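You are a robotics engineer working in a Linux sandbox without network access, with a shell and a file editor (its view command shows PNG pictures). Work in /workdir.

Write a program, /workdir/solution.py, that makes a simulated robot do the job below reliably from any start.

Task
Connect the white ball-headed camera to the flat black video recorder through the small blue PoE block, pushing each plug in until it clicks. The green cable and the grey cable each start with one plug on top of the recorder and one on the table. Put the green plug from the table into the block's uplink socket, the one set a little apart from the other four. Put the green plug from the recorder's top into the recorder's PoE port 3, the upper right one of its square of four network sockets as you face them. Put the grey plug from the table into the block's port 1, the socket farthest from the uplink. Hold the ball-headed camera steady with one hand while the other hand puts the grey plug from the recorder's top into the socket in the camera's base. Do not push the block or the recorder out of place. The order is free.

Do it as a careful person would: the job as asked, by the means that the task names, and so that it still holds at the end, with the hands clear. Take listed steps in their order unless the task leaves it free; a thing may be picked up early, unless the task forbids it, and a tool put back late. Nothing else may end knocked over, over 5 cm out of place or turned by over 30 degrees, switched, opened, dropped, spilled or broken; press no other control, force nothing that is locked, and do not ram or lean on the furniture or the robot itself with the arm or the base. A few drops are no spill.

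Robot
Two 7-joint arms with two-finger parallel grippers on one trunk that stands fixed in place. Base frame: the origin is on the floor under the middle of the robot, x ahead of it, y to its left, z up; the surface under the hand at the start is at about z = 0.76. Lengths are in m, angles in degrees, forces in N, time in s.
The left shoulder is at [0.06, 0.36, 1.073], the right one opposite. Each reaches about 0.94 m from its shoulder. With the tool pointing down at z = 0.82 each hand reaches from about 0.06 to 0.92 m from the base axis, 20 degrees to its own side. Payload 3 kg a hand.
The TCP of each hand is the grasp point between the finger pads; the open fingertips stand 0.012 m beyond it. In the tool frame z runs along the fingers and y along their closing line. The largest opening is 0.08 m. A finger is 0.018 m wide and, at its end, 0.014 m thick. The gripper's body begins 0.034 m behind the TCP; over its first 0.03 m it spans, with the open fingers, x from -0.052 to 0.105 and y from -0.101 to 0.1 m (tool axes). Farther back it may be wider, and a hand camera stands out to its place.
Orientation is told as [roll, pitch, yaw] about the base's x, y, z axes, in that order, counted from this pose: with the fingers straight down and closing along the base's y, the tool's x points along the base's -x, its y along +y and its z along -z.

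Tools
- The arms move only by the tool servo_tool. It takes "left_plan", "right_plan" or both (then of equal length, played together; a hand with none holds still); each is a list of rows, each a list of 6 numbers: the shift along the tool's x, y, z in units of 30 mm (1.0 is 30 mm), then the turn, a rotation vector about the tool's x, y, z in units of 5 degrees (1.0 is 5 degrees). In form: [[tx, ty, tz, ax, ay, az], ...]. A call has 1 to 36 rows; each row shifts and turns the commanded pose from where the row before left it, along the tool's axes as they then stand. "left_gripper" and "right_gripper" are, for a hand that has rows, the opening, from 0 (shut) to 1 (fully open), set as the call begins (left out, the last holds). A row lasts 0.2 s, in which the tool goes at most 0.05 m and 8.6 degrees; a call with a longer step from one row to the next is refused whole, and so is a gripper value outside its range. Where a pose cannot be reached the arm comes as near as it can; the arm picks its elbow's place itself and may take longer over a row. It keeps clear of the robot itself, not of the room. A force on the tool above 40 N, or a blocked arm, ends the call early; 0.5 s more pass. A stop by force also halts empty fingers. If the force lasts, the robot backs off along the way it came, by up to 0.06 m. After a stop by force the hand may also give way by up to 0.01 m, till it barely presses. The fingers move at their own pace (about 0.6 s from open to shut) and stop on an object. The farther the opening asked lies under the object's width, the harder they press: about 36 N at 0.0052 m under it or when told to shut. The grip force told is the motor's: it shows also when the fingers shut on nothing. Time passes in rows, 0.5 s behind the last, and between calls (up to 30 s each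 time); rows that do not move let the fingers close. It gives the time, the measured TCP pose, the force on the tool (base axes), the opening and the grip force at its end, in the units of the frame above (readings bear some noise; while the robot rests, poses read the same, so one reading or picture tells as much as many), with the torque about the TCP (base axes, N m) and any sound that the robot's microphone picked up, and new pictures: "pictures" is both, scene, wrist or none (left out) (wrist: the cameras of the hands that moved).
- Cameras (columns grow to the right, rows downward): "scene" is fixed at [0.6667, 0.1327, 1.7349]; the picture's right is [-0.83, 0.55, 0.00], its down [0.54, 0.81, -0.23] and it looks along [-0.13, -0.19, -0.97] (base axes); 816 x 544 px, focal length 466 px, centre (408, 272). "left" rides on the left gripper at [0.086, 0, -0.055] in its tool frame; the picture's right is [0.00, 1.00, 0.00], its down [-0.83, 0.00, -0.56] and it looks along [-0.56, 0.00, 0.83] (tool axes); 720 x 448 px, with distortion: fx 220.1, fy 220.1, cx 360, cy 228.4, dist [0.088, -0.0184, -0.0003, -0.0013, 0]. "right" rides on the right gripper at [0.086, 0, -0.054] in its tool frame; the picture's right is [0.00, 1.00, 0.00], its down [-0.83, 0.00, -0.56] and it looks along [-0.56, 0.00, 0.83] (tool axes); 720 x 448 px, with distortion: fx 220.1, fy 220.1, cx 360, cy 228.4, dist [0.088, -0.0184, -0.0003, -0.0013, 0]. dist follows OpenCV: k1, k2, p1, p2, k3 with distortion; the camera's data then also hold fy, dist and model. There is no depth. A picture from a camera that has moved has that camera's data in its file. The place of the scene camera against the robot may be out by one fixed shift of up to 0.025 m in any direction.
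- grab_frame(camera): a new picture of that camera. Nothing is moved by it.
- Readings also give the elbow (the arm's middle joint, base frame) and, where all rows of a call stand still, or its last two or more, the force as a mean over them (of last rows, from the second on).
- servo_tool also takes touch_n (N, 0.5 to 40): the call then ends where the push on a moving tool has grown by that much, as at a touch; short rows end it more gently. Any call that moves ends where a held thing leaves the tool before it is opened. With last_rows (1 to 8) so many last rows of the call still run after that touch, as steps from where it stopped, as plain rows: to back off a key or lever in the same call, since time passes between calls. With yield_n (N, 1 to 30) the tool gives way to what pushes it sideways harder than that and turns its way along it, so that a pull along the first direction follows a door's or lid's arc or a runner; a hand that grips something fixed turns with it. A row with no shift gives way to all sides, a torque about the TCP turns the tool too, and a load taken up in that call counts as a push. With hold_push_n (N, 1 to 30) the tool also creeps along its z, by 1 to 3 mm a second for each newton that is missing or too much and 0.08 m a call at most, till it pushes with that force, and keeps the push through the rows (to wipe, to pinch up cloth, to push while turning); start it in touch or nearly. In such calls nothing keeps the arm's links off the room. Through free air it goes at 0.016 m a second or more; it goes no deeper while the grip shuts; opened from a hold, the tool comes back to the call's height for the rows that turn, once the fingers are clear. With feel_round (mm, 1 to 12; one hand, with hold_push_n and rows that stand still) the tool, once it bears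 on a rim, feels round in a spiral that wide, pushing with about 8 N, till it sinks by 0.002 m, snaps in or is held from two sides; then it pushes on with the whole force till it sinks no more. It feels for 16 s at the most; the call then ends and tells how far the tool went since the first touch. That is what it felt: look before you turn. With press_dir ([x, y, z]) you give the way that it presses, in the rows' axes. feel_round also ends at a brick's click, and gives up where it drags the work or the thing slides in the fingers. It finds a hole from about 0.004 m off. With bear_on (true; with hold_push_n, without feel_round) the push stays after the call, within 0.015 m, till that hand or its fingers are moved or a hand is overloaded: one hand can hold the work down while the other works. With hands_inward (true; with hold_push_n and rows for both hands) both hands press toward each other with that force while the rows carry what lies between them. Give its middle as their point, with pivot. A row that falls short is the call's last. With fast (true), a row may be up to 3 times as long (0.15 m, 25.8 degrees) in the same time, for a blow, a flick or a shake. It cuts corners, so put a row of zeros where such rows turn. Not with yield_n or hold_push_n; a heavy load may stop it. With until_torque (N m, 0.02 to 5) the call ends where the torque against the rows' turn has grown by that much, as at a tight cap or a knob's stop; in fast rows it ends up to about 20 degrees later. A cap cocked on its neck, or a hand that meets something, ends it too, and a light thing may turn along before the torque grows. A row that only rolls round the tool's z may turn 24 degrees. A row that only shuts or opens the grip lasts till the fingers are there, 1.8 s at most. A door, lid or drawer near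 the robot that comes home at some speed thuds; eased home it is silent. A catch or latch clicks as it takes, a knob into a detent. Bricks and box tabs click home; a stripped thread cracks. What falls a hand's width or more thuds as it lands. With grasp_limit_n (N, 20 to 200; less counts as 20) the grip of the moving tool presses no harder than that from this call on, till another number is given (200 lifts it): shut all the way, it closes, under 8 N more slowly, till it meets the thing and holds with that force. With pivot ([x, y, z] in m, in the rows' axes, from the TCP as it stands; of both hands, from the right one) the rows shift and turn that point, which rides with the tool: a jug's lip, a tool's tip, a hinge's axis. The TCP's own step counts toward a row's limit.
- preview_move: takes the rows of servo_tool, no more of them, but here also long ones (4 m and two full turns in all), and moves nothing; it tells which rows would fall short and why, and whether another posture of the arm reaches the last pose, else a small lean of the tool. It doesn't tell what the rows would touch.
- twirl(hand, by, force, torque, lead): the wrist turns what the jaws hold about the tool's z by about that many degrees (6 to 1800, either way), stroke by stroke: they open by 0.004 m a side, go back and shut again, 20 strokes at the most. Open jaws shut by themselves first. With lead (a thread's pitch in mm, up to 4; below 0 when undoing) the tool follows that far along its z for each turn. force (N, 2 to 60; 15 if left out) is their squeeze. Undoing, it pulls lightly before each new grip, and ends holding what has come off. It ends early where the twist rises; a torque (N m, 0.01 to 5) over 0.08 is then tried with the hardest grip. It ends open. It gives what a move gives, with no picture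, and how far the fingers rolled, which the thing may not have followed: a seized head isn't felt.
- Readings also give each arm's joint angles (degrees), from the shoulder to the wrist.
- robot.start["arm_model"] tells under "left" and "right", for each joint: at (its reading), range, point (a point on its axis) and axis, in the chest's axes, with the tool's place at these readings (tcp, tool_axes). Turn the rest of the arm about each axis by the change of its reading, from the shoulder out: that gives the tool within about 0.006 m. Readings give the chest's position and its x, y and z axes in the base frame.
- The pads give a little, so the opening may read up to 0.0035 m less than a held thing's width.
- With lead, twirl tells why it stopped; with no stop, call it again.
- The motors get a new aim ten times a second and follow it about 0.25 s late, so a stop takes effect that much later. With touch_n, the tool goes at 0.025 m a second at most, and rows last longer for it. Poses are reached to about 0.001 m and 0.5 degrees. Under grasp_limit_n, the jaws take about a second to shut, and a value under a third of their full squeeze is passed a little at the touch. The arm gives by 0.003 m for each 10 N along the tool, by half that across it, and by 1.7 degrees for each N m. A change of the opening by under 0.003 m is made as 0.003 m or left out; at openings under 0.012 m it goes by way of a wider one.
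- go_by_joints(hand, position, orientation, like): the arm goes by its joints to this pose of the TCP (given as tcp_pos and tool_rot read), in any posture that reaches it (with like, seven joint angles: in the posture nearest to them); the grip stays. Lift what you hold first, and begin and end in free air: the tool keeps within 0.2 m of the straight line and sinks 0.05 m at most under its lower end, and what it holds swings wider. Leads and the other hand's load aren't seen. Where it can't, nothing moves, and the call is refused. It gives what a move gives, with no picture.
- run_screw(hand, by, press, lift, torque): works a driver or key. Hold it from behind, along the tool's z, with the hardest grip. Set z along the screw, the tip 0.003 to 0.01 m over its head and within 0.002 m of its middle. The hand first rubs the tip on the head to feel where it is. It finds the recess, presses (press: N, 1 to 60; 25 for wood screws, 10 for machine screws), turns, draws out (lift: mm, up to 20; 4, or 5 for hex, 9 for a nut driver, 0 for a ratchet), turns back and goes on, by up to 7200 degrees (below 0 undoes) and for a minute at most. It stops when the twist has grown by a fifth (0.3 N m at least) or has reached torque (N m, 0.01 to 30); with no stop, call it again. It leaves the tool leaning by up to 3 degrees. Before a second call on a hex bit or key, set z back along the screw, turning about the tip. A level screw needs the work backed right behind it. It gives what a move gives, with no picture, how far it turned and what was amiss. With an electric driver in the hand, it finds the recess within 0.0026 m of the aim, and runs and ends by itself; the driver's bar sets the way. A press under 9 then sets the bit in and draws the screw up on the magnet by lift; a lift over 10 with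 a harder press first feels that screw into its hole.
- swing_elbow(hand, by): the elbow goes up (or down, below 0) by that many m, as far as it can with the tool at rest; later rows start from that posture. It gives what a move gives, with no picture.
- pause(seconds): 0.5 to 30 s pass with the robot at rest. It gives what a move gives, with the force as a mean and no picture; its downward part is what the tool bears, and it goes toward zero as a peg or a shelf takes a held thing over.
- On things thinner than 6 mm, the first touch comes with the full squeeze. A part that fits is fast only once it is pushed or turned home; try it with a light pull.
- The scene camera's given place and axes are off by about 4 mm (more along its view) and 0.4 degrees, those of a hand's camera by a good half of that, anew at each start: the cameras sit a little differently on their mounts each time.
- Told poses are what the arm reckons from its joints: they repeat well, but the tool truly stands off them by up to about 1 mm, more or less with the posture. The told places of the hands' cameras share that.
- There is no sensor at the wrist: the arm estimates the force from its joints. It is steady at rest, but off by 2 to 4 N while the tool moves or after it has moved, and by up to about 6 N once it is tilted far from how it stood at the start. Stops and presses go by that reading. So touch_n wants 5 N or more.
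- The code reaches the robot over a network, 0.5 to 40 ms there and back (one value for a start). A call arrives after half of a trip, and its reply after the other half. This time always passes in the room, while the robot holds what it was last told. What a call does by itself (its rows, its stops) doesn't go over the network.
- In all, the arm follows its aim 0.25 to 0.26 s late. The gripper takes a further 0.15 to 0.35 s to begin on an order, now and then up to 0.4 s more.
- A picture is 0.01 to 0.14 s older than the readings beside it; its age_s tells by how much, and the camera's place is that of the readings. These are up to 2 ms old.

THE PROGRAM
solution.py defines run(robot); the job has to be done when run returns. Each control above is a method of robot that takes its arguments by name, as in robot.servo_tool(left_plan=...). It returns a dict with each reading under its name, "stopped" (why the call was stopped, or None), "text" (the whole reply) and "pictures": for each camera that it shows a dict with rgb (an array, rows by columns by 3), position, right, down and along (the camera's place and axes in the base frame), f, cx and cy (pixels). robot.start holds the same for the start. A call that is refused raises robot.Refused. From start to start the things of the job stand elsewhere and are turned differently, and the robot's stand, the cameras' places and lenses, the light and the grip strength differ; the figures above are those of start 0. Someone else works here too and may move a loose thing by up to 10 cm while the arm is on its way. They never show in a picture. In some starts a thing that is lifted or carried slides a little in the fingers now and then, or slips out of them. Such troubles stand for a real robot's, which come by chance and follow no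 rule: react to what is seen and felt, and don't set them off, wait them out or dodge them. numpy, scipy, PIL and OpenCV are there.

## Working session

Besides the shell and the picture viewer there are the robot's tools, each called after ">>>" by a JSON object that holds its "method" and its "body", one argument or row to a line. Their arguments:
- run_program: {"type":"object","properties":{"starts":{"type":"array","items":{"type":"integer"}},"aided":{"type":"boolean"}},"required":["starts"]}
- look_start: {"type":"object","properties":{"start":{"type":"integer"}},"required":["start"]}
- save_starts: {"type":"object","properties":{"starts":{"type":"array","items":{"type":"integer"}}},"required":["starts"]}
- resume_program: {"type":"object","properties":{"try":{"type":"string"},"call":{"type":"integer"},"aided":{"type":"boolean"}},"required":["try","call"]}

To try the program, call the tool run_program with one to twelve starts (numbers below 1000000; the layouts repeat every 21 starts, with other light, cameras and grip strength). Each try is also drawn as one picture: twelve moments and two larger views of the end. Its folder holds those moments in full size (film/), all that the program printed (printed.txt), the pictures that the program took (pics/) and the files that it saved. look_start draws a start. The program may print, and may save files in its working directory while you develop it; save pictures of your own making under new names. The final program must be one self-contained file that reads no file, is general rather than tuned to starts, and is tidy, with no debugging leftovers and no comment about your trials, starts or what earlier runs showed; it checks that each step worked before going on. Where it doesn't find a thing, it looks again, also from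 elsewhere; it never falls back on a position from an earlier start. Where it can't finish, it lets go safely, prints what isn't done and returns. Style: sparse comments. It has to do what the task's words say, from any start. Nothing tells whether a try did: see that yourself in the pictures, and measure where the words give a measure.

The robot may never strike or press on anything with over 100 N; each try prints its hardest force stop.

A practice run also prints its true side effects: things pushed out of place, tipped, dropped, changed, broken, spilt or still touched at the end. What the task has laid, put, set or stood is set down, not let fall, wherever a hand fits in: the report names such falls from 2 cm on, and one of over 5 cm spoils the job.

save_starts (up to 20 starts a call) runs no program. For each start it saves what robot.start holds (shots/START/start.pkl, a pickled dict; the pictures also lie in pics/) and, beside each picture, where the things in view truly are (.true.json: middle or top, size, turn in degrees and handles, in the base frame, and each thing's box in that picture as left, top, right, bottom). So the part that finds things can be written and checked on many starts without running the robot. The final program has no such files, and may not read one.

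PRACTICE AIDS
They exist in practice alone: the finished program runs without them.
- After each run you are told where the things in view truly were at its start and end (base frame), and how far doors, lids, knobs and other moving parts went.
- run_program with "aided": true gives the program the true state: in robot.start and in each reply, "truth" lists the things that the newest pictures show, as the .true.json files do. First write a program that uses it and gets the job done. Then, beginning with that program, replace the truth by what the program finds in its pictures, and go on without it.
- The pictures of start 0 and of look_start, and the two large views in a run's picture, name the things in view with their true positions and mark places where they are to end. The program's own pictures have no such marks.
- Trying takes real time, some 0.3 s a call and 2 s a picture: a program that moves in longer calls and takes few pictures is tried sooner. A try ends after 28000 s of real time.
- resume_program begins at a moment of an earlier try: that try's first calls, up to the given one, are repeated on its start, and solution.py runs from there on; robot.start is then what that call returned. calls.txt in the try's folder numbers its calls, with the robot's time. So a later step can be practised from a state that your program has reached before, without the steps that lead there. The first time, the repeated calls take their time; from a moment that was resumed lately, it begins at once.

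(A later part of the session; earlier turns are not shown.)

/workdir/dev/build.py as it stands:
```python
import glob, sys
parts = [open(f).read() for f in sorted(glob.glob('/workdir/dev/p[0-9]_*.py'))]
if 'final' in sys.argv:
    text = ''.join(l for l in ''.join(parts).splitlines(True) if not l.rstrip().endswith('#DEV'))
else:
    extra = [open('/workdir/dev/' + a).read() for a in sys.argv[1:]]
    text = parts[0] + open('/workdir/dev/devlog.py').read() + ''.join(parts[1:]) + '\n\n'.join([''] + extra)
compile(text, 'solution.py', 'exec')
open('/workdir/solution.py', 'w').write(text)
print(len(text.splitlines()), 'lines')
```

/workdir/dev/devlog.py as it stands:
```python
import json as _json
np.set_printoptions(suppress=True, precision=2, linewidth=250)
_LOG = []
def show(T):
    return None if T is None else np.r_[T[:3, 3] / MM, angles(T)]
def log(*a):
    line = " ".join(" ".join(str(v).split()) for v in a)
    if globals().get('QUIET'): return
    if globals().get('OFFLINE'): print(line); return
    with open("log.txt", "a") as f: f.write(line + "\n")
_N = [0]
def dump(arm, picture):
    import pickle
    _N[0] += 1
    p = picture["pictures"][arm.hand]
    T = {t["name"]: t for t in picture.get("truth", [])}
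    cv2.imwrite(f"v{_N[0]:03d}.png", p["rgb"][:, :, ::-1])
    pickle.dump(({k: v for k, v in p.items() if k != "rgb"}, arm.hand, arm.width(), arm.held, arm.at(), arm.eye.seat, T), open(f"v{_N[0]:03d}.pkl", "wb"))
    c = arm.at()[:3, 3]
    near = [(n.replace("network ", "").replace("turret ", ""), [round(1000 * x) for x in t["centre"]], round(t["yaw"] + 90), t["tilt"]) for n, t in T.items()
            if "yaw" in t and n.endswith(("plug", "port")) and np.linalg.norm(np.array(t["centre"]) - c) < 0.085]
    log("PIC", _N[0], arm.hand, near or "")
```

>>> {"method": "run_program", "body": {
  "starts": [210,211,212,213,214,215,216,217,218,219]
}}

```text
start 210: the program ran to its end; ended at 243 s after 124 calls; force stops 0; side effects: none; picture: runs/041_start210/film.png
truly, at the start (base frame, m): second green network plug middle [0.72, 0.13, 0.765], turned -90.0 degrees; poe block uplink port middle [0.843, 0.159, 0.774], turned -90.0 degrees; first green network plug middle [0.692, -0.356, 0.813], turned -55.0 degrees; third poe port middle [0.625, -0.294, 0.791], turned -55.0 degrees; second grey network plug middle [0.69, 0.24, 0.765], turned -90.0 degrees; first poe block port middle [0.843, 0.249, 0.774], turned -90.0 degrees; turret camera middle [0.616, -0.022, 0.776], turned -85.0 degrees; first grey network plug middle [0.67, -0.23, 0.812], turned -90.0 degrees; turret camera network port middle [0.572, -0.025, 0.771], turned -85.0 degrees; first grey network plug latch middle [0.684, -0.23, 0.816], turned to -0.0 degrees (shut 0.0, open 8.0); first green network plug latch middle [0.702, -0.348, 0.819], turned to -0.0 degrees (shut 0.0, open 8.0); grey network cable middle [0.56, -0.193, 0.772]; recorder poe adapter lead middle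 [0.541, 0.318, 0.765]; camera adapter lead middle [0.584, 0.321, 0.771]; recorder poe power plug middle [0.5, 0.36, 0.765], turned 180.0 degrees; recorder poe adapter middle [0.58, 0.474, 0.809], turned -90.0 degrees
truly, at the end (base frame, m): second green network plug middle [0.827, 0.159, 0.773], turned -90.0 degrees; poe block uplink port middle [0.844, 0.159, 0.774], turned -90.0 degrees; first green network plug middle [0.611, -0.304, 0.79], turned -55.0 degrees; third poe port middle [0.625, -0.294, 0.791], turned -55.0 degrees; second grey network plug middle [0.826, 0.249, 0.773], turned -90.0 degrees; turret camera middle [0.617, -0.022, 0.776], turned -85.0 degrees; first grey network plug middle [0.555, -0.027, 0.77], turned -85.0 degrees; turret camera network port middle [0.573, -0.026, 0.771], turned -85.0 degrees; recorder poe adapter lead middle [0.541, 0.318, 0.765]; camera adapter lead middle [0.584, 0.321, 0.771]; alarm input terminal block middle [0.743, -0.493, 0.791], turned -55.0 degrees; grey network cable middle [0.546, -0.097, 0.77]; video recorder middle [0.804, -0.326, 0.783], turned -55.0 degrees; recorder power plug middle [0.7, -0.69, 0.765], turned 0.0 degrees; green network cable middle [0.756, -0.166, 0.79]
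truly, parts that move: first grey network plug latch turns from 0 (shut) to 8 (open) degrees: -0 at the start, -0 to 3 on the way, -0 at the end; first green network plug latch turns from 0 (shut) to 8 (open) degrees: -0 at the start, -0 to -0 on the way, -0 at the end; second grey network plug latch turns from 0 (shut) to 8 (open) degrees: -0 at the start, -0 to -0 on the way, -0 at the end; second green network plug latch turns from 0 (shut) to 8 (open) degrees: -0 at the start, -0 to -0 on the way, -0 at the end; turret camera head turns from 0 (shut) to 60 (open) degrees: -0 at the start, -0 to 0.3 on the way, 0.2 at the end; first blue network plug latch turns from 0 (shut) to 8 (open) degrees: -0 at the start, -0 to -0 on the way, -0 at the end; second blue network plug latch turns from 0 (shut) to 8 (open) degrees: -0 at the start, -0 to -0 on the way, -0 at the end; first left outlet switch turns from -12 (shut) to 12 (open) degrees: 12 at the start, 12 to 12 on the way, 12 at the end

start 211: the program ran to its end; ended at 300 s after 172 calls; force stops 0; side effects: none; picture: runs/041_start211/film.png
truly, at the start (base frame, m): second green network plug middle [0.72, 0.13, 0.765], turned -90.0 degrees; poe block uplink port middle [0.843, 0.159, 0.774], turned -90.0 degrees; first green network plug middle [0.691, -0.356, 0.813], turned -55.0 degrees; third poe port middle [0.625, -0.294, 0.791], turned -55.0 degrees; second grey network plug middle [0.69, 0.24, 0.765], turned -90.0 degrees; first poe block port middle [0.843, 0.249, 0.774], turned -90.0 degrees; turret camera middle [0.604, -0.022, 0.776], turned 85.0 degrees; first grey network plug middle [0.67, -0.23, 0.812], turned -91.0 degrees; recorder poe adapter lead middle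 [0.541, 0.317, 0.765]; camera adapter lead middle [0.588, 0.32, 0.771]; turret camera head middle [0.597, -0.021, 0.817], turned to -0.0 degrees (shut 0.0, open 60.0); recorder poe power plug middle [0.5, 0.36, 0.765], turned 180.0 degrees; first grey network plug latch middle [0.683, -0.23, 0.817], turned to -0.0 degrees (shut 0.0, open 8.0); grey network cable middle [0.593, -0.192, 0.78]; first green network plug latch middle [0.702, -0.348, 0.819], turned to -0.0 degrees (shut 0.0, open 8.0); second grey network plug latch middle [0.704, 0.24, 0.77], turned to -0.0 degrees (shut 0.0, open 8.0)
truly, at the end (base frame, m): second green network plug middle [0.826, 0.158, 0.773], turned -90.0 degrees; poe block uplink port middle [0.844, 0.158, 0.774], turned -90.0 degrees; first green network plug middle [0.61, -0.304, 0.79], turned -55.0 degrees; third poe port middle [0.625, -0.294, 0.791], turned -55.0 degrees; second grey network plug middle [0.826, 0.248, 0.773], turned -90.0 degrees; first poe block port middle [0.844, 0.248, 0.774], turned -90.0 degrees; turret camera middle [0.604, -0.022, 0.776], turned 83.0 degrees; first grey network plug middle [0.666, -0.029, 0.77], turned 83.0 degrees; first left outlet switch middle [0.536, 0.49, 0.801], turned to 12.0 degrees (shut -12.0, open 12.0); recorder poe adapter middle [0.58, 0.474, 0.809], turned -90.0 degrees; recorder poe power plug middle [0.5, 0.36, 0.765], turned 180.0 degrees; recorder poe adapter lead middle [0.541, 0.317, 0.765]; camera adapter lead middle [0.588, 0.32, 0.771]; second left outlet switch middle [0.676, 0.49, 0.801], turned to 12.0 degrees (shut -12.0, open 12.0); camera power plug middle [0.67, 0.34, 0.765], turned 180.0 degrees; camera adapter middle [0.72, 0.478, 0.805], turned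 -90.0 degrees
truly, parts that move: turret camera head turns from 0 (shut) to 60 (open) degrees: -0 at the start, -0 to 6.4 on the way, 1.8 at the end; first grey network plug latch turns from 0 (shut) to 8 (open) degrees: -0 at the start, -0 to -0 on the way, -0 at the end; first green network plug latch turns from 0 (shut) to 8 (open) degrees: -0 at the start, -0 to -0 on the way, -0 at the end; second grey network plug latch turns from 0 (shut) to 8 (open) degrees: -0 at the start, -0 to -0 on the way, -0 at the end; second green network plug latch turns from 0 (shut) to 8 (open) degrees: -0 at the start, -0 to -0 on the way, -0 at the end; first blue network plug latch turns from 0 (shut) to 8 (open) degrees: -0 at the start, -0 to -0 on the way, -0 at the end; second blue network plug latch turns from 0 (shut) to 8 (open) degrees: -0 at the start, -0 to -0 on the way, -0 at the end; second left outlet switch turns from -12 (shut) to 12 (open) degrees: 12 at the start, 12 to 12 on the way, 12 at the end

start 212: the program ran to its end; ended at 254 s after 133 calls; force stops 0; side effects: none; picture: runs/041_start212/film.png
truly, at the start (base frame, m): second green network plug middle [0.72, 0.28, 0.765], turned -90.0 degrees; poe block uplink port middle [0.843, 0.309, 0.774], turned -90.0 degrees; first green network plug middle [0.692, -0.206, 0.813], turned -55.0 degrees; third poe port middle [0.625, -0.144, 0.791], turned -55.0 degrees; second grey network plug middle [0.69, 0.39, 0.765], turned -90.0 degrees; first poe block port middle [0.843, 0.399, 0.774], turned -90.0 degrees; turret camera middle [0.651, 0.135, 0.776], turned -84.0 degrees; first grey network plug middle [0.67, -0.08, 0.812], turned -90.0 degrees; turret camera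 network port middle [0.607, 0.13, 0.771], turned -84.0 degrees; first grey network plug latch middle [0.684, -0.08, 0.816], turned to -0.0 degrees (shut 0.0, open 8.0); first green network plug latch middle [0.702, -0.198, 0.819], turned to -0.0 degrees (shut 0.0, open 8.0); grey network cable middle [0.565, -0.055, 0.769]; camera adapter lead middle [0.587, 0.471, 0.771]; second grey network plug latch middle [0.704, 0.39, 0.77], turned to -0.0 degrees (shut 0.0, open 8.0); recorder poe adapter lead middle [0.541, 0.468, 0.765]; green network cable middle [0.763, -0.03, 0.789]
truly, at the end (base frame, m): second green network plug middle [0.827, 0.309, 0.773], turned -90.0 degrees; first green network plug middle [0.611, -0.154, 0.79], turned -55.0 degrees; third poe port middle [0.625, -0.144, 0.791], turned -55.0 degrees; second grey network plug middle [0.827, 0.399, 0.773], turned -90.0 degrees; turret camera middle [0.651, 0.135, 0.776], turned -84.0 degrees; first grey network plug middle [0.589, 0.128, 0.77], turned -84.0 degrees; turret camera network port middle [0.607, 0.13, 0.771], turned -84.0 degrees; recorder poe power plug middle [0.5, 0.51, 0.765], turned 180.0 degrees; recorder poe adapter lead middle [0.541, 0.468, 0.765]; camera adapter lead middle [0.587, 0.471, 0.771]; recorder poe adapter middle [0.58, 0.624, 0.809], turned -90.0 degrees; first left outlet switch middle [0.536, 0.64, 0.801], turned to 12.0 degrees (shut -12.0, open 12.0); camera power plug middle [0.67, 0.49, 0.765], turned 180.0 degrees; camera lead splitter middle [0.355, -0.66, 0.765], turned -90.0 degrees; recorder power plug middle [0.7, -0.54, 0.765], turned 0.0 degrees; camera power lead middle [0.348, -0.681, 0.766]
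truly, parts that move: first grey network plug latch turns from 0 (shut) to 8 (open) degrees: -0 at the start, -0 to -0 on the way, -0 at the end; first green network plug latch turns from 0 (shut) to 8 (open) degrees: -0 at the start, -0 to -0 on the way, -0 at the end; second grey network plug latch turns from 0 (shut) to 8 (open) degrees: -0 at the start, -0 to -0 on the way, -0 at the end; turret camera head turns from 0 (shut) to 60 (open) degrees: -0 at the start, -0.1 to 0.2 on the way, -0.1 at the end; second green network plug latch turns from 0 (shut) to 8 (open) degrees: -0 at the start, -0 to -0 on the way, -0 at the end; second blue network plug latch turns from 0 (shut) to 8 (open) degrees: -0 at the start, -0 to -0 on the way, -0 at the end; first blue network plug latch turns from 0 (shut) to 8 (open) degrees: -0 at the start, -0 to -0 on the way, -0 at the end; first left outlet switch turns from -12 (shut) to 12 (open) degrees: 12 at the start, 12 to 12 on the way, 12 at the end

start 213: the program ran to its end; ended at 242 s after 124 calls; force stops 0; side effects: none; picture: runs/041_start213/film.png
truly, at the start (base frame, m): second green network plug middle [0.77, 0.18, 0.765], turned -90.0 degrees; poe block uplink port middle [0.893, 0.209, 0.774], turned -90.0 degrees; first green network plug middle [0.742, -0.306, 0.813], turned -55.0 degrees; second grey network plug middle [0.74, 0.29, 0.765], turned -90.0 degrees; first poe block port middle [0.893, 0.299, 0.774], turned -90.0 degrees; turret camera middle [0.68, 0.029, 0.776], turned -80.0 degrees; first grey network plug middle [0.72, -0.18, 0.812], turned -90.0 degrees; turret camera network port middle [0.637, 0.021, 0.771], turned -80.0 degrees; grey network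 cable middle [0.608, -0.143, 0.769]; first grey network plug latch middle [0.734, -0.18, 0.816], turned to -0.0 degrees (shut 0.0, open 8.0); turret camera head middle [0.687, 0.031, 0.817], turned to -0.0 degrees (shut 0.0, open 60.0); first green network plug latch middle [0.752, -0.298, 0.819], turned to -0.0 degrees (shut 0.0, open 8.0); recorder poe adapter lead middle [0.591, 0.367, 0.765]; green network cable middle [0.812, -0.13, 0.789]; camera adapter lead middle [0.634, 0.372, 0.771]; recorder poe power plug middle [0.55, 0.41, 0.765], turned 180.0 degrees
truly, at the end (base frame, m): second green network plug middle [0.876, 0.208, 0.773], turned -90.0 degrees; first green network plug middle [0.661, -0.254, 0.79], turned -55.0 degrees; third poe port middle [0.675, -0.244, 0.791], turned -55.0 degrees; second grey network plug middle [0.876, 0.298, 0.773], turned -90.0 degrees; turret camera middle [0.681, 0.03, 0.776], turned -80.0 degrees; first grey network plug middle [0.62, 0.019, 0.77], turned -80.0 degrees; turret camera network port middle [0.637, 0.022, 0.771], turned -80.0 degrees; recorder poe power plug middle [0.55, 0.41, 0.765], turned 180.0 degrees; first left outlet switch middle [0.586, 0.54, 0.801], turned to 12.0 degrees (shut -12.0, open 12.0); recorder poe adapter middle [0.63, 0.524, 0.809], turned -90.0 degrees; recorder poe adapter lead middle [0.591, 0.367, 0.765]; camera adapter lead middle [0.634, 0.372, 0.771]; camera power plug middle [0.72, 0.39, 0.765], turned 180.0 degrees; second left outlet switch middle [0.726, 0.54, 0.801], turned to 12.0 degrees (shut -12.0, open 12.0); camera adapter middle [0.77, 0.528, 0.805], turned -90.0 degrees; alarm input terminal block middle [0.793, -0.443, 0.791], turned -55.0 degrees
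truly, parts that move: first grey network plug latch turns from 0 (shut) to 8 (open) degrees: -0 at the start, -0 to 3.8 on the way, -0 at the end; turret camera head turns from 0 (shut) to 60 (open) degrees: -0 at the start, -0 to -0 on the way, -0 at the end; first green network plug latch turns from 0 (shut) to 8 (open) degrees: -0 at the start, -0 to -0 on the way, -0 at the end; second grey network plug latch turns from 0 (shut) to 8 (open) degrees: -0 at the start, -0 to -0 on the way, -0 at the end; second green network plug latch turns from 0 (shut) to 8 (open) degrees: -0 at the start, -0 to -0 on the way, -0 at the end; first blue network plug latch turns from 0 (shut) to 8 (open) degrees: -0 at the start, -0 to -0 on the way, -0 at the end; second blue network plug latch turns from 0 (shut) to 8 (open) degrees: -0 at the start, -0 to -0 on the way, -0 at the end; first left outlet switch turns from -12 (shut) to 12 (open) degrees: 12 at the start, 12 to 12 on the way, 12 at the end

start 214: the program ran to its end; ended at 245 s after 123 calls; force stops 0; side effects: none; picture: runs/041_start214/film.png
truly, at the start (base frame, m): second green network plug middle [0.82, 0.18, 0.765], turned -90.0 degrees; poe block uplink port middle [0.943, 0.209, 0.774], turned -90.0 degrees; first green network plug middle [0.792, -0.306, 0.813], turned -55.0 degrees; third poe port middle [0.725, -0.244, 0.791], turned -55.0 degrees; second grey network plug middle [0.79, 0.29, 0.765], turned -90.0 degrees; first poe block port middle [0.943, 0.299, 0.774], turned -90.0 degrees; turret camera middle [0.71, 0.02, 0.776], turned -90.0 degrees; first grey network plug middle [0.77, -0.18, 0.812], turned -90.0 degrees; turret camera network port middle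 [0.666, 0.02, 0.771], turned -90.0 degrees; first grey network plug latch middle [0.783, -0.18, 0.816], turned to -0.0 degrees (shut 0.0, open 8.0); camera adapter lead middle [0.69, 0.373, 0.771]; recorder poe adapter lead middle [0.641, 0.367, 0.765]; first green network plug latch middle [0.802, -0.298, 0.818], turned to -0.0 degrees (shut 0.0, open 8.0); turret camera head middle [0.717, 0.02, 0.817], turned to -0.0 degrees (shut 0.0, open 60.0); recorder poe power plug middle [0.6, 0.41, 0.765], turned 180.0 degrees; second grey network plug latch middle [0.804, 0.29, 0.77], turned to -0.0 degrees (shut 0.0, open 8.0)
truly, at the end (base frame, m): second green network plug middle [0.926, 0.209, 0.773], turned -90.0 degrees; poe block uplink port middle [0.944, 0.209, 0.774], turned -90.0 degrees; first green network plug middle [0.71, -0.254, 0.79], turned -55.0 degrees; third poe port middle [0.725, -0.244, 0.791], turned -55.0 degrees; second grey network plug middle [0.927, 0.299, 0.773], turned -90.0 degrees; first poe block port middle [0.945, 0.299, 0.774], turned -90.0 degrees; turret camera middle [0.71, 0.02, 0.776], turned -90.0 degrees; first grey network plug middle [0.648, 0.02, 0.77], turned -90.0 degrees; turret camera network port middle [0.666, 0.02, 0.771], turned -90.0 degrees; recorder poe power plug middle [0.6, 0.41, 0.765], turned 180.0 degrees; recorder poe adapter lead middle [0.641, 0.367, 0.765]; camera adapter lead middle [0.69, 0.373, 0.771]; camera power plug middle [0.77, 0.39, 0.765], turned 180.0 degrees; camera lead splitter middle [0.455, -0.76, 0.765], turned -90.0 degrees; camera network lead middle [0.42, -0.78, 0.771]; camera power lead middle [0.448, -0.781, 0.766]
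truly, parts that move: first grey network plug latch turns from 0 (shut) to 8 (open) degrees: -0 at the start, -0 to -0 on the way, -0 at the end; first green network plug latch turns from 0 (shut) to 8 (open) degrees: -0 at the start, -0 to -0 on the way, -0 at the end; turret camera head turns from 0 (shut) to 60 (open) degrees: -0 at the start, -0.2 to -0 on the way, -0.1 at the end; second grey network plug latch turns from 0 (shut) to 8 (open) degrees: -0 at the start, -0 to -0 on the way, -0 at the end; second green network plug latch turns from 0 (shut) to 8 (open) degrees: -0 at the start, -0 to -0 on the way, -0 at the end; first blue network plug latch turns from 0 (shut) to 8 (open) degrees: -0 at the start, -0 to -0 on the way, -0 at the end; second blue network plug latch turns from 0 (shut) to 8 (open) degrees: -0 at the start, -0 to -0 on the way, -0 at the end; first left outlet switch turns from -12 (shut) to 12 (open) degrees: 12 at the start, 12 to 12 on the way, 12 at the end

start 215: the program ran to its end; ended at 243 s after 125 calls; force stops 0; side effects: none; picture: runs/041_start215/film.png
truly, at the start (base frame, m): second green network plug middle [0.77, 0.23, 0.765], turned -90.0 degrees; poe block uplink port middle [0.893, 0.259, 0.774], turned -90.0 degrees; first green network plug middle [0.741, -0.256, 0.813], turned -55.0 degrees; third poe port middle [0.675, -0.194, 0.791], turned -55.0 degrees; second grey network plug middle [0.741, 0.34, 0.765], turned -90.0 degrees; first poe block port middle [0.893, 0.349, 0.774], turned -90.0 degrees; turret camera middle [0.671, 0.086, 0.776], turned -103.0 degrees; first grey network plug middle [0.72, -0.13, 0.812], turned -90.0 degrees; turret camera network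 port middle [0.628, 0.096, 0.771], turned -103.0 degrees; grey network cable middle [0.611, -0.099, 0.772]; camera adapter lead middle [0.638, 0.427, 0.771]; recorder poe adapter lead middle [0.591, 0.417, 0.765]; recorder poe power plug middle [0.55, 0.46, 0.765], turned 180.0 degrees; first grey network plug latch middle [0.734, -0.13, 0.816], turned to -0.0 degrees (shut 0.0, open 8.0); recorder poe adapter middle [0.63, 0.574, 0.809], turned -90.0 degrees; camera power plug middle [0.72, 0.44, 0.765], turned 180.0 degrees
truly, at the end (base frame, m): second green network plug middle [0.88, 0.259, 0.773], turned -89.0 degrees; poe block uplink port middle [0.898, 0.259, 0.774], turned -89.0 degrees; first green network plug middle [0.661, -0.204, 0.79], turned -55.0 degrees; third poe port middle [0.675, -0.194, 0.791], turned -55.0 degrees; second grey network plug middle [0.878, 0.349, 0.773], turned -89.0 degrees; first poe block port middle [0.896, 0.349, 0.774], turned -89.0 degrees; turret camera middle [0.671, 0.086, 0.776], turned -102.0 degrees; first grey network plug middle [0.611, 0.099, 0.77], turned -102.0 degrees; recorder poe power plug middle [0.55, 0.46, 0.765], turned 180.0 degrees; recorder poe adapter lead middle [0.591, 0.417, 0.765]; camera adapter lead middle [0.638, 0.427, 0.771]; first left outlet switch middle [0.586, 0.59, 0.801], turned to 12.0 degrees (shut -12.0, open 12.0); recorder poe adapter middle [0.63, 0.574, 0.809], turned -90.0 degrees; camera power plug middle [0.72, 0.44, 0.765], turned 180.0 degrees; camera lead splitter middle [0.405, -0.71, 0.765], turned -90.0 degrees; second left outlet switch middle [0.726, 0.59, 0.801], turned to 12.0 degrees (shut -12.0, open 12.0)
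truly, parts that move: first grey network plug latch turns from 0 (shut) to 8 (open) degrees: -0 at the start, -0 to -0 on the way, -0 at the end; turret camera head turns from 0 (shut) to 60 (open) degrees: -0 at the start, -0 to -0 on the way, 0 at the end; first green network plug latch turns from 0 (shut) to 8 (open) degrees: -0 at the start, -0 to -0 on the way, -0 at the end; second green network plug latch turns from 0 (shut) to 8 (open) degrees: -0 at the start, -0 to 2.4 on the way, -0 at the end; second grey network plug latch turns from 0 (shut) to 8 (open) degrees: -0 at the start, -0 to -0 on the way, -0 at the end; first blue network plug latch turns from 0 (shut) to 8 (open) degrees: -0 at the start, -0 to -0 on the way, -0 at the end; second blue network plug latch turns from 0 (shut) to 8 (open) degrees: -0 at the start, -0 to -0 on the way, -0 at the end; second left outlet switch turns from -12 (shut) to 12 (open) degrees: 12 at the start, 12 to 12 on the way, 12 at the end

start 216: the program ran to its end; ended at 257 s after 131 calls; force stops 0; side effects: none; picture: runs/041_start216/film.png
truly, at the start (base frame, m): second green network plug middle [0.72, 0.23, 0.765], turned -90.0 degrees; poe block uplink port middle [0.843, 0.259, 0.774], turned -90.0 degrees; first green network plug middle [0.692, -0.256, 0.813], turned -55.0 degrees; second grey network plug middle [0.69, 0.34, 0.765], turned -90.0 degrees; first poe block port middle [0.843, 0.349, 0.774], turned -90.0 degrees; turret camera middle [0.61, 0.07, 0.776], turned -90.0 degrees; first grey network plug middle [0.67, -0.13, 0.812], turned -90.0 degrees; first grey network plug latch middle [0.684, -0.13, 0.816], turned to -0.0 degrees (shut 0.0, open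 8.0); first green network plug latch middle [0.702, -0.248, 0.818], turned to -0.0 degrees (shut 0.0, open 8.0); green network cable middle [0.759, -0.078, 0.79]; video recorder middle [0.804, -0.226, 0.783], turned -55.0 degrees; second grey network plug latch middle [0.704, 0.34, 0.77], turned to -0.0 degrees (shut 0.0, open 8.0); camera adapter lead middle [0.59, 0.423, 0.771]; turret camera head middle [0.617, 0.07, 0.817], turned to -0.0 degrees (shut 0.0, open 60.0); recorder poe adapter lead middle [0.541, 0.418, 0.765]; alarm input terminal block middle [0.743, -0.393, 0.791], turned -55.0 degrees
truly, at the end (base frame, m): second green network plug middle [0.826, 0.259, 0.773], turned -90.0 degrees; first green network plug middle [0.611, -0.204, 0.79], turned -55.0 degrees; third poe port middle [0.625, -0.194, 0.791], turned -55.0 degrees; second grey network plug middle [0.826, 0.349, 0.773], turned -90.0 degrees; turret camera middle [0.61, 0.07, 0.776], turned -90.0 degrees; first grey network plug middle [0.548, 0.07, 0.77], turned -90.0 degrees; turret camera network port middle [0.566, 0.07, 0.771], turned -90.0 degrees; recorder poe power plug middle [0.5, 0.46, 0.765], turned 180.0 degrees; recorder poe adapter lead middle [0.541, 0.418, 0.765]; camera adapter lead middle [0.59, 0.423, 0.771]; recorder poe adapter middle [0.58, 0.574, 0.809], turned -90.0 degrees; first left outlet switch middle [0.536, 0.59, 0.801], turned to 12.0 degrees (shut -12.0, open 12.0); camera power plug middle [0.67, 0.44, 0.765], turned 180.0 degrees; second left outlet switch middle [0.676, 0.59, 0.801], turned to 12.0 degrees (shut -12.0, open 12.0); alarm input terminal block middle [0.743, -0.393, 0.791], turned -55.0 degrees; camera adapter middle [0.72, 0.578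, 0.805], turned -90.0 degrees
truly, parts that move: first grey network plug latch turns from 0 (shut) to 8 (open) degrees: -0 at the start, -0 to -0 on the way, -0 at the end; first green network plug latch turns from 0 (shut) to 8 (open) degrees: -0 at the start, -0 to -0 on the way, -0 at the end; second grey network plug latch turns from 0 (shut) to 8 (open) degrees: -0 at the start, -0 to -0 on the way, -0 at the end; turret camera head turns from 0 (shut) to 60 (open) degrees: -0 at the start, -0.4 to -0 on the way, -0.4 at the end; second green network plug latch turns from 0 (shut) to 8 (open) degrees: -0 at the start, -0 to -0 on the way, -0 at the end; first blue network plug latch turns from 0 (shut) to 8 (open) degrees: -0 at the start, -0 to -0 on the way, -0 at the end; second blue network plug latch turns from 0 (shut) to 8 (open) degrees: -0 at the start, -0 to -0 on the way, -0 at the end; second left outlet switch turns from -12 (shut) to 12 (open) degrees: 12 at the start, 12 to 12 on the way, 12 at the end

start 217: the program ran to its end; ended at 242 s after 123 calls; force stops 0; side effects: none; picture: runs/041_start217/film.png
truly, at the start (base frame, m): second green network plug middle [0.77, 0.28, 0.765], turned -90.0 degrees; poe block uplink port middle [0.893, 0.309, 0.774], turned -90.0 degrees; first green network plug middle [0.742, -0.206, 0.813], turned -55.0 degrees; third poe port middle [0.675, -0.144, 0.791], turned -55.0 degrees; second grey network plug middle [0.74, 0.39, 0.765], turned -90.0 degrees; first poe block port middle [0.893, 0.399, 0.774], turned -90.0 degrees; turret camera middle [0.66, 0.12, 0.776], turned -90.0 degrees; first grey network plug middle [0.72, -0.08, 0.812], turned -90.0 degrees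; turret camera network port middle [0.616, 0.12, 0.771], turned -90.0 degrees; first grey network plug latch middle [0.734, -0.08, 0.816], turned to -0.0 degrees (shut 0.0, open 8.0); first green network plug latch middle [0.752, -0.198, 0.818], turned to -0.0 degrees (shut 0.0, open 8.0); green network cable middle [0.809, -0.028, 0.79]; turret camera head middle [0.667, 0.12, 0.817], turned to -0.0 degrees (shut 0.0, open 60.0); grey network cable middle [0.67, 0.1, 0.768]; video recorder middle [0.854, -0.176, 0.783], turned -55.0 degrees; recorder poe adapter lead middle [0.591, 0.468, 0.765]
truly, at the end (base frame, m): second green network plug middle [0.876, 0.309, 0.773], turned -90.0 degrees; poe block uplink port middle [0.894, 0.309, 0.774], turned -90.0 degrees; first green network plug middle [0.661, -0.154, 0.79], turned -55.0 degrees; third poe port middle [0.675, -0.144, 0.791], turned -55.0 degrees; second grey network plug middle [0.877, 0.399, 0.773], turned -90.0 degrees; turret camera middle [0.66, 0.12, 0.776], turned -89.0 degrees; first grey network plug middle [0.598, 0.119, 0.77], turned -89.0 degrees; turret camera network port middle [0.616, 0.119, 0.771], turned -89.0 degrees; recorder poe power plug middle [0.55, 0.51, 0.765], turned 180.0 degrees; recorder poe adapter lead middle [0.591, 0.468, 0.765]; camera adapter lead middle [0.64, 0.473, 0.771]; first left outlet switch middle [0.586, 0.64, 0.801], turned to 12.0 degrees (shut -12.0, open 12.0); recorder poe adapter middle [0.63, 0.624, 0.809], turned -90.0 degrees; camera lead splitter middle [0.405, -0.66, 0.765], turned -90.0 degrees; camera power lead middle [0.398, -0.681, 0.766]; camera network lead middle [0.37, -0.68, 0.771]
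truly, parts that move: first grey network plug latch turns from 0 (shut) to 8 (open) degrees: -0 at the start, -0 to -0 on the way, -0 at the end; first green network plug latch turns from 0 (shut) to 8 (open) degrees: -0 at the start, -0 to -0 on the way, -0 at the end; turret camera head turns from 0 (shut) to 60 (open) degrees: -0 at the start, -0.8 to -0 on the way, -0.8 at the end; second green network plug latch turns from 0 (shut) to 8 (open) degrees: -0 at the start, -0 to -0 on the way, -0 at the end; second grey network plug latch turns from 0 (shut) to 8 (open) degrees: -0 at the start, -0 to -0 on the way, -0 at the end; second blue network plug latch turns from 0 (shut) to 8 (open) degrees: -0 at the start, -0 to -0 on the way, -0 at the end; first blue network plug latch turns from 0 (shut) to 8 (open) degrees: -0 at the start, -0 to -0 on the way, -0 at the end; first left outlet switch turns from -12 (shut) to 12 (open) degrees: 12 at the start, 12 to 12 on the way, 12 at the end

start 218: the program ran to its end; ended at 344 s after 172 calls; force stops 0; side effects: none; picture: runs/041_start218/film.png
truly, at the start (base frame, m): second green network plug middle [0.72, 0.13, 0.765], turned -90.0 degrees; poe block uplink port middle [0.843, 0.159, 0.774], turned -90.0 degrees; first green network plug middle [0.692, -0.356, 0.813], turned -55.0 degrees; second grey network plug middle [0.69, 0.24, 0.765], turned -90.0 degrees; first poe block port middle [0.843, 0.249, 0.774], turned -90.0 degrees; turret camera middle [0.625, -0.01, 0.776], turned -163.0 degrees; first grey network plug middle [0.67, -0.23, 0.812], turned -90.0 degrees; turret camera network port middle [0.612, 0.033, 0.771], turned -163.0 degrees; camera adapter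 lead middle [0.582, 0.327, 0.771]; recorder poe adapter lead middle [0.541, 0.317, 0.765]; first grey network plug latch middle [0.683, -0.23, 0.816], turned to -0.0 degrees (shut 0.0, open 8.0); second grey network plug latch middle [0.704, 0.24, 0.77], turned to -0.0 degrees (shut 0.0, open 8.0); camera power plug middle [0.67, 0.34, 0.765], turned 180.0 degrees; first green network plug latch middle [0.702, -0.348, 0.819], turned to -0.0 degrees (shut 0.0, open 8.0); recorder poe power plug middle [0.5, 0.36, 0.765], turned 180.0 degrees; recorder poe adapter middle [0.58, 0.474, 0.809], turned -90.0 degrees
truly, at the end (base frame, m): second green network plug middle [0.828, 0.159, 0.773], turned -90.0 degrees; first green network plug middle [0.61, -0.304, 0.79], turned -55.0 degrees; third poe port middle [0.625, -0.294, 0.791], turned -55.0 degrees; second grey network plug middle [0.829, 0.249, 0.773], turned -90.0 degrees; turret camera middle [0.625, -0.012, 0.776], turned -163.0 degrees; first grey network plug middle [0.607, 0.048, 0.77], turned -163.0 degrees; turret camera network port middle [0.612, 0.031, 0.771], turned -163.0 degrees; first left outlet switch middle [0.536, 0.49, 0.801], turned to 12.0 degrees (shut -12.0, open 12.0); recorder poe adapter middle [0.58, 0.474, 0.809], turned -90.0 degrees; recorder poe power plug middle [0.5, 0.36, 0.765], turned 180.0 degrees; recorder poe adapter lead middle [0.541, 0.317, 0.765]; camera adapter lead middle [0.582, 0.327, 0.771]; second left outlet switch middle [0.676, 0.49, 0.801], turned to 12.0 degrees (shut -12.0, open 12.0); camera power plug middle [0.67, 0.34, 0.765], turned 180.0 degrees; camera adapter middle [0.72, 0.478, 0.805], turned -90.0 degrees; alarm input terminal block middle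 [0.743, -0.493, 0.791], turned -55.0 degrees
truly, parts that move: first grey network plug latch turns from 0 (shut) to 8 (open) degrees: -0 at the start, -0 to -0 on the way, -0 at the end; second grey network plug latch turns from 0 (shut) to 8 (open) degrees: -0 at the start, -0 to -0 on the way, -0 at the end; first green network plug latch turns from 0 (shut) to 8 (open) degrees: -0 at the start, -0 to -0 on the way, -0 at the end; second green network plug latch turns from 0 (shut) to 8 (open) degrees: -0 at the start, -0 to -0 on the way, -0 at the end; turret camera head turns from 0 (shut) to 60 (open) degrees: -0 at the start, -0.3 to -0 on the way, -0.3 at the end; first blue network plug latch turns from 0 (shut) to 8 (open) degrees: -0 at the start, -0 to -0 on the way, -0 at the end; second blue network plug latch turns from 0 (shut) to 8 (open) degrees: -0 at the start, -0 to -0 on the way, -0 at the end; first left outlet switch turns from -12 (shut) to 12 (open) degrees: 12 at the start, 12 to 12 on the way, 12 at the end
Trouble with the green plug from the table in the block's uplink: the plug slipped out of the fingers.
Trouble with the grey plug from the recorder in the camera: the plug slipped out of the fingers.

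start 219: the program ran to its end; ended at 238 s after 123 calls; force stops 0; side effects: none; picture: runs/041_start219/film.png
truly, at the start (base frame, m): second green network plug middle [0.77, 0.18, 0.765], turned -90.0 degrees; poe block uplink port middle [0.893, 0.209, 0.774], turned -90.0 degrees; first green network plug middle [0.742, -0.306, 0.813], turned -55.0 degrees; second grey network plug middle [0.74, 0.29, 0.765], turned -90.0 degrees; first poe block port middle [0.893, 0.299, 0.774], turned -90.0 degrees; turret camera middle [0.66, 0.02, 0.776], turned -90.0 degrees; first grey network plug middle [0.72, -0.18, 0.812], turned -90.0 degrees; turret camera network port middle [0.616, 0.02, 0.771], turned -90.0 degrees; first grey network plug latch middle [0.733, -0.18, 0.816], turned to -0.0 degrees (shut 0.0, open 8.0); first green network plug latch middle [0.752, -0.298, 0.818], turned to -0.0 degrees (shut 0.0, open 8.0); turret camera head middle [0.667, 0.02, 0.817], turned to -0.0 degrees (shut 0.0, open 60.0); recorder poe adapter lead middle [0.591, 0.367, 0.765]; green network cable middle [0.809, -0.128, 0.79]; recorder poe power plug middle [0.55, 0.41, 0.765], turned 180.0 degrees; camera adapter lead middle [0.64, 0.373, 0.771]; grey network cable middle [0.67, 0.0, 0.768]
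truly, at the end (base frame, m): second green network plug middle [0.876, 0.209, 0.773], turned -90.0 degrees; first green network plug middle [0.661, -0.254, 0.79], turned -55.0 degrees; third poe port middle [0.675, -0.244, 0.791], turned -55.0 degrees; second grey network plug middle [0.877, 0.299, 0.773], turned -90.0 degrees; first poe block port middle [0.894, 0.299, 0.774], turned -90.0 degrees; turret camera middle [0.66, 0.02, 0.776], turned -90.0 degrees; first grey network plug middle [0.598, 0.02, 0.77], turned -90.0 degrees; turret camera network port middle [0.616, 0.02, 0.771], turned -90.0 degrees; recorder poe power plug middle [0.55, 0.41, 0.765], turned 180.0 degrees; first left outlet switch middle [0.586, 0.54, 0.801], turned to 12.0 degrees (shut -12.0, open 12.0); recorder poe adapter middle [0.63, 0.524, 0.809], turned -90.0 degrees; recorder poe adapter lead middle [0.591, 0.367, 0.765]; camera adapter lead middle [0.64, 0.373, 0.771]; camera power plug middle [0.72, 0.39, 0.765], turned 180.0 degrees; second left outlet switch middle [0.726, 0.54, 0.801], turned to 12.0 degrees (shut -12.0, open 12.0); camera adapter middle [0.77, 0.528, 0.805], turned -90.0 degrees
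truly, parts that move: first grey network plug latch turns from 0 (shut) to 8 (open) degrees: -0 at the start, -0 to -0 on the way, -0 at the end; first green network plug latch turns from 0 (shut) to 8 (open) degrees: -0 at the start, -0 to -0 on the way, -0 at the end; turret camera head turns from 0 (shut) to 60 (open) degrees: -0 at the start, -0.1 to -0 on the way, -0.1 at the end; second grey network plug latch turns from 0 (shut) to 8 (open) degrees: -0 at the start, -0 to -0 on the way, -0 at the end; second green network plug latch turns from 0 (shut) to 8 (open) degrees: -0 at the start, -0 to -0 on the way, -0 at the end; first blue network plug latch turns from 0 (shut) to 8 (open) degrees: -0 at the start, -0 to -0 on the way, -0 at the end; second blue network plug latch turns from 0 (shut) to 8 (open) degrees: -0 at the start, -0 to -0 on the way, -0 at the end; first left outlet switch turns from -12 (shut) to 12 (open) degrees: 12 at the start, 12 to 12 on the way, 12 at the end
```

View /workdir/runs/041_start218/film.png

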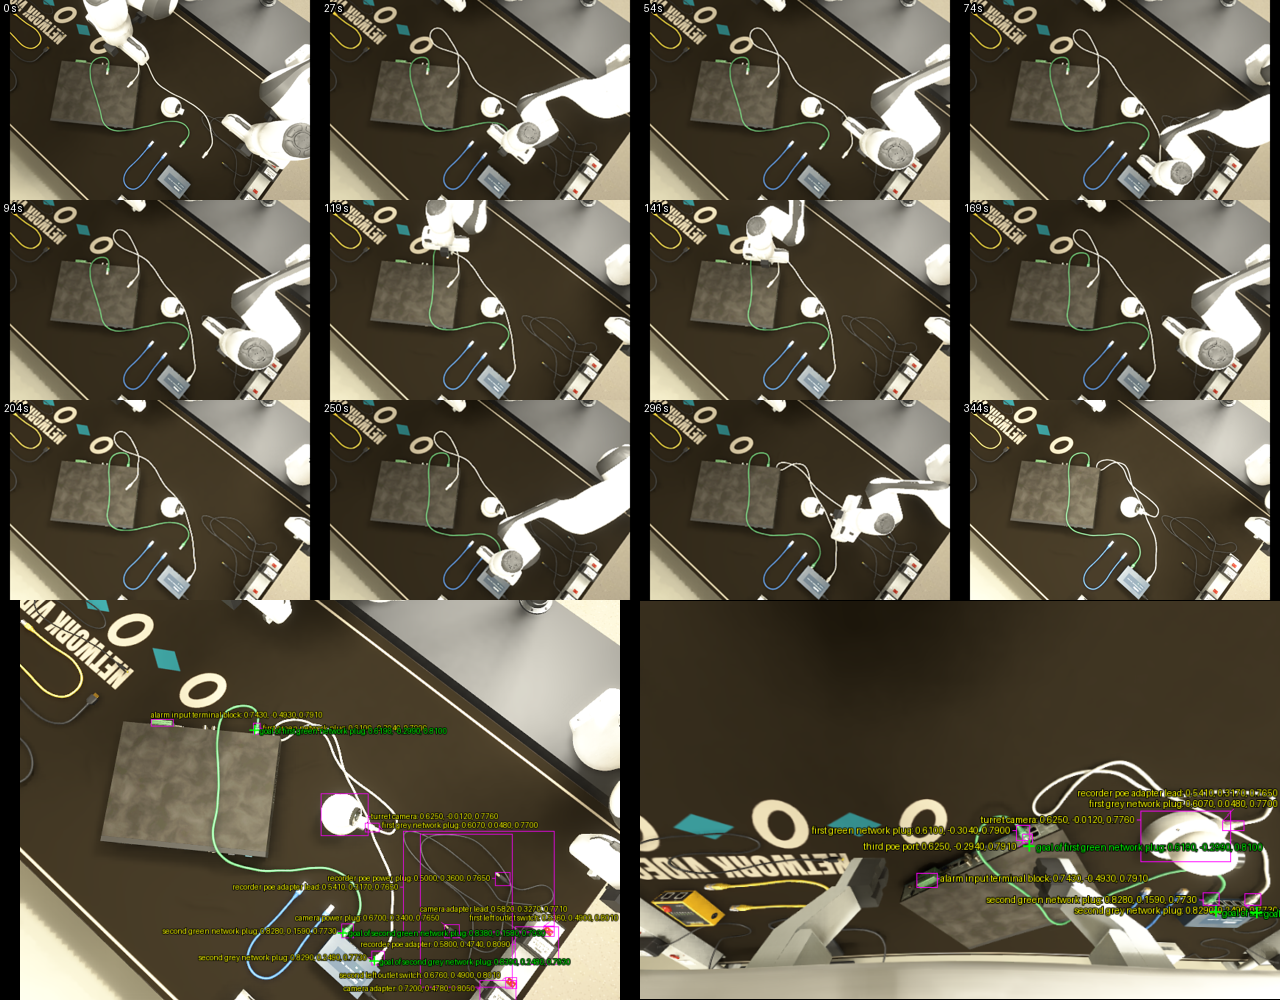

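View /workdir/runs/041_start211/film.png

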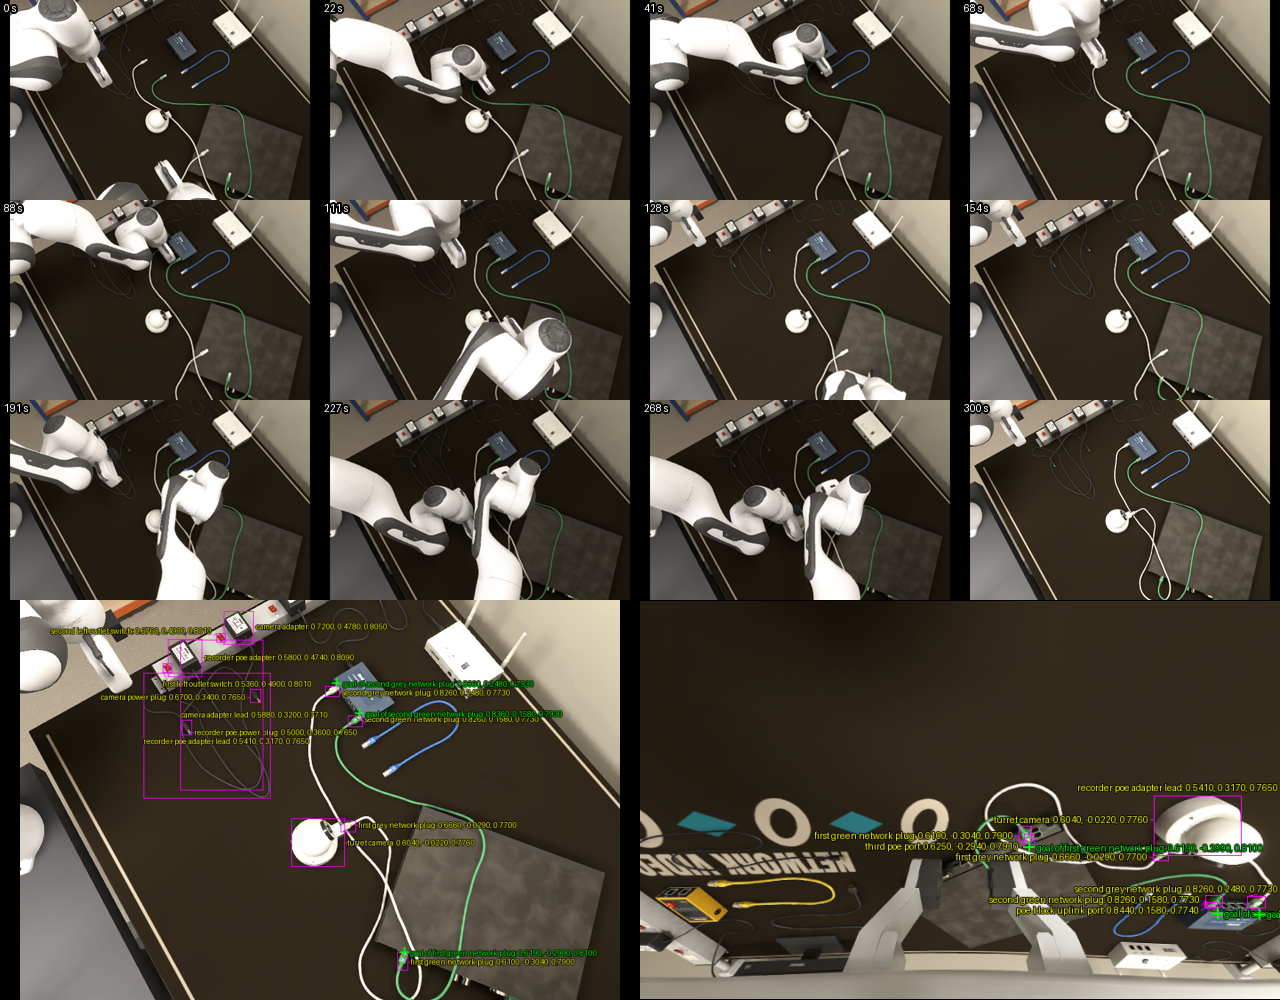

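```bash
cd /workdir; sed -n 96,175p runs/041_start211/calls.txt | cut -c1-140; ls runs/041_start211/pics | tail -20 | tr '\n' ' '
```

```text
96 187.3 s servo_tool
97 188.7 s servo_tool
98 191.4 s servo_tool
99 194.1 s servo_tool
100 194.1 s grab_frame
101 195.2 s servo_tool
102 197.9 s servo_tool
103 199.6 s servo_tool
104 201.1 s servo_tool
105 201.1 s grab_frame
106 203.5 s servo_tool
107 203.5 s grab_frame
108 205.8 s servo_tool
109 205.8 s grab_frame
110 207.3 s servo_tool
111 209.0 s servo_tool
112 210.5 s servo_tool
113 212.8 s servo_tool
114 214.7 s servo_tool
115 214.7 s grab_frame
116 217.1 s servo_tool
117 217.1 s grab_frame
118 219.4 s servo_tool
119 219.4 s grab_frame
120 220.9 s servo_tool
121 222.6 s servo_tool
122 224.6 s servo_tool
123 226.7 s servo_tool
124 226.7 s grab_frame
125 229.0 s servo_tool
126 229.0 s grab_frame
127 231.4 s servo_tool
128 231.5 s grab_frame
129 232.9 s servo_tool
130 234.7 s servo_tool
131 236.2 s servo_tool
132 238.5 s servo_tool
133 240.4 s servo_tool
134 240.4 s grab_frame
135 242.7 s servo_tool
136 242.7 s grab_frame
137 245.1 s servo_tool
138 245.1 s grab_frame
139 246.5 s servo_tool
140 248.2 s servo_tool
141 250.1 s servo_tool
142 252.0 s servo_tool
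143 252.0 s grab_frame
144 254.4 s servo_tool
145 254.4 s grab_frame
146 256.7 s servo_tool
147 256.7 s grab_frame
148 258.1 s servo_tool
149 259.9 s servo_tool
150 261.4 s servo_tool
151 263.7 s servo_tool
152 265.6 s servo_tool
153 265.6 s grab_frame
154 267.9 s servo_tool
155 267.9 s grab_frame
156 270.2 s servo_tool
157 270.2 s grab_frame
158 271.6 s servo_tool
159 273.3 s servo_tool
160 274.8 s servo_tool
161 276.5 s servo_tool
162 277.8 s servo_tool
163 279.3 s servo_tool
164 280.8 s servo_tool
165 283.1 s servo_tool
166 285.7 s servo_tool
167 287.4 s servo_tool
168 288.9 s servo_tool
169 296.7 s servo_tool
170 298.2 s servo_tool
171 299.3 s servo_tool
172 300.4 s servo_tool
154_right.json 154_right.png 161_right.json 161_right.png 163_right.json 163_right.png 165_right.json 165_right.png 170_right.json 170_right.png 173_right.json 173_right.png 175_right.json 175_right.png 181_right.json 181_right.png 184_right.json 184_right.png 186_right.json 186_right.png 
```

```bash
cd /workdir; python3 dev/build.py
```

```text
1294 lines
```

>>> {"method": "run_program", "body": {
  "starts": [211],
  "aided": true
}}

```text
start 211: the program ran to its end; ended at 498 s after 287 calls; force stops 0; side effects: turret head was changed; picture: runs/042_start211/film.png
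truly, at the start (base frame, m): second green network plug middle [0.72, 0.13, 0.765], turned -90.0 degrees; poe block uplink port middle [0.843, 0.159, 0.774], turned -90.0 degrees; first green network plug middle [0.691, -0.356, 0.813], turned -55.0 degrees; third poe port middle [0.625, -0.294, 0.791], turned -55.0 degrees; second grey network plug middle [0.69, 0.24, 0.765], turned -90.0 degrees; first poe block port middle [0.843, 0.249, 0.774], turned -90.0 degrees; turret camera middle [0.604, -0.022, 0.776], turned 85.0 degrees; first grey network plug middle [0.67, -0.23, 0.812], turned -91.0 degrees; recorder poe adapter lead middle [0.541, 0.317, 0.765]; camera adapter lead middle [0.588, 0.32, 0.771]; turret camera head middle [0.597, -0.021, 0.817], turned to -0.0 degrees (shut 0.0, open 60.0); recorder poe power plug middle [0.5, 0.36, 0.765], turned 180.0 degrees; first grey network plug latch middle [0.683, -0.23, 0.817], turned to -0.0 degrees (shut 0.0, open 8.0); grey network cable middle [0.593, -0.192, 0.78]; first green network plug latch middle [0.702, -0.348, 0.819], turned to -0.0 degrees (shut 0.0, open 8.0); second grey network plug latch middle [0.704, 0.24, 0.77], turned to -0.0 degrees (shut 0.0, open 8.0)
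truly, at the end (base frame, m): second green network plug middle [0.827, 0.159, 0.773], turned -90.0 degrees; poe block uplink port middle [0.845, 0.159, 0.774], turned -90.0 degrees; first green network plug middle [0.61, -0.304, 0.79], turned -55.0 degrees; third poe port middle [0.625, -0.294, 0.791], turned -55.0 degrees; second grey network plug middle [0.827, 0.249, 0.773], turned -90.0 degrees; first poe block port middle [0.844, 0.249, 0.774], turned -90.0 degrees; turret camera middle [0.603, -0.023, 0.777], turned 76.0 degrees; first grey network plug middle [0.663, -0.038, 0.77], turned 76.0 degrees; first left outlet switch middle [0.536, 0.49, 0.801], turned to 12.0 degrees (shut -12.0, open 12.0); recorder poe adapter middle [0.58, 0.474, 0.809], turned -90.0 degrees; recorder poe power plug middle [0.5, 0.36, 0.765], turned 180.0 degrees; recorder poe adapter lead middle [0.541, 0.317, 0.765]; camera adapter lead middle [0.588, 0.32, 0.771]; second left outlet switch middle [0.676, 0.49, 0.801], turned to 12.0 degrees (shut -12.0, open 12.0); camera power plug middle [0.67, 0.34, 0.765], turned 180.0 degrees; camera adapter middle [0.72, 0.478, 0.805], turned -90.0 degrees
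truly, parts that move: turret camera head turns from 0 (shut) to 60 (open) degrees: -0 at the start, -0 to 9.9 on the way, 9.8 at the end; first grey network plug latch turns from 0 (shut) to 8 (open) degrees: -0 at the start, -0 to 3.5 on the way, -0 at the end; first green network plug latch turns from 0 (shut) to 8 (open) degrees: -0 at the start, -0 to 4.2 on the way, -0 at the end; second grey network plug latch turns from 0 (shut) to 8 (open) degrees: -0 at the start, -0 to -0 on the way, -0 at the end; second green network plug latch turns from 0 (shut) to 8 (open) degrees: -0 at the start, -0 to -0 on the way, -0 at the end; first blue network plug latch turns from 0 (shut) to 8 (open) degrees: -0 at the start, -0 to -0 on the way, -0 at the end; second blue network plug latch turns from 0 (shut) to 8 (open) degrees: -0 at the start, -0 to -0 on the way, -0 at the end; second left outlet switch turns from -12 (shut) to 12 (open) degrees: 12 at the start, 12 to 12 on the way, 12 at the end
Trouble with the grey plug from the recorder in the camera: the plug sits badly in the fingers.
```

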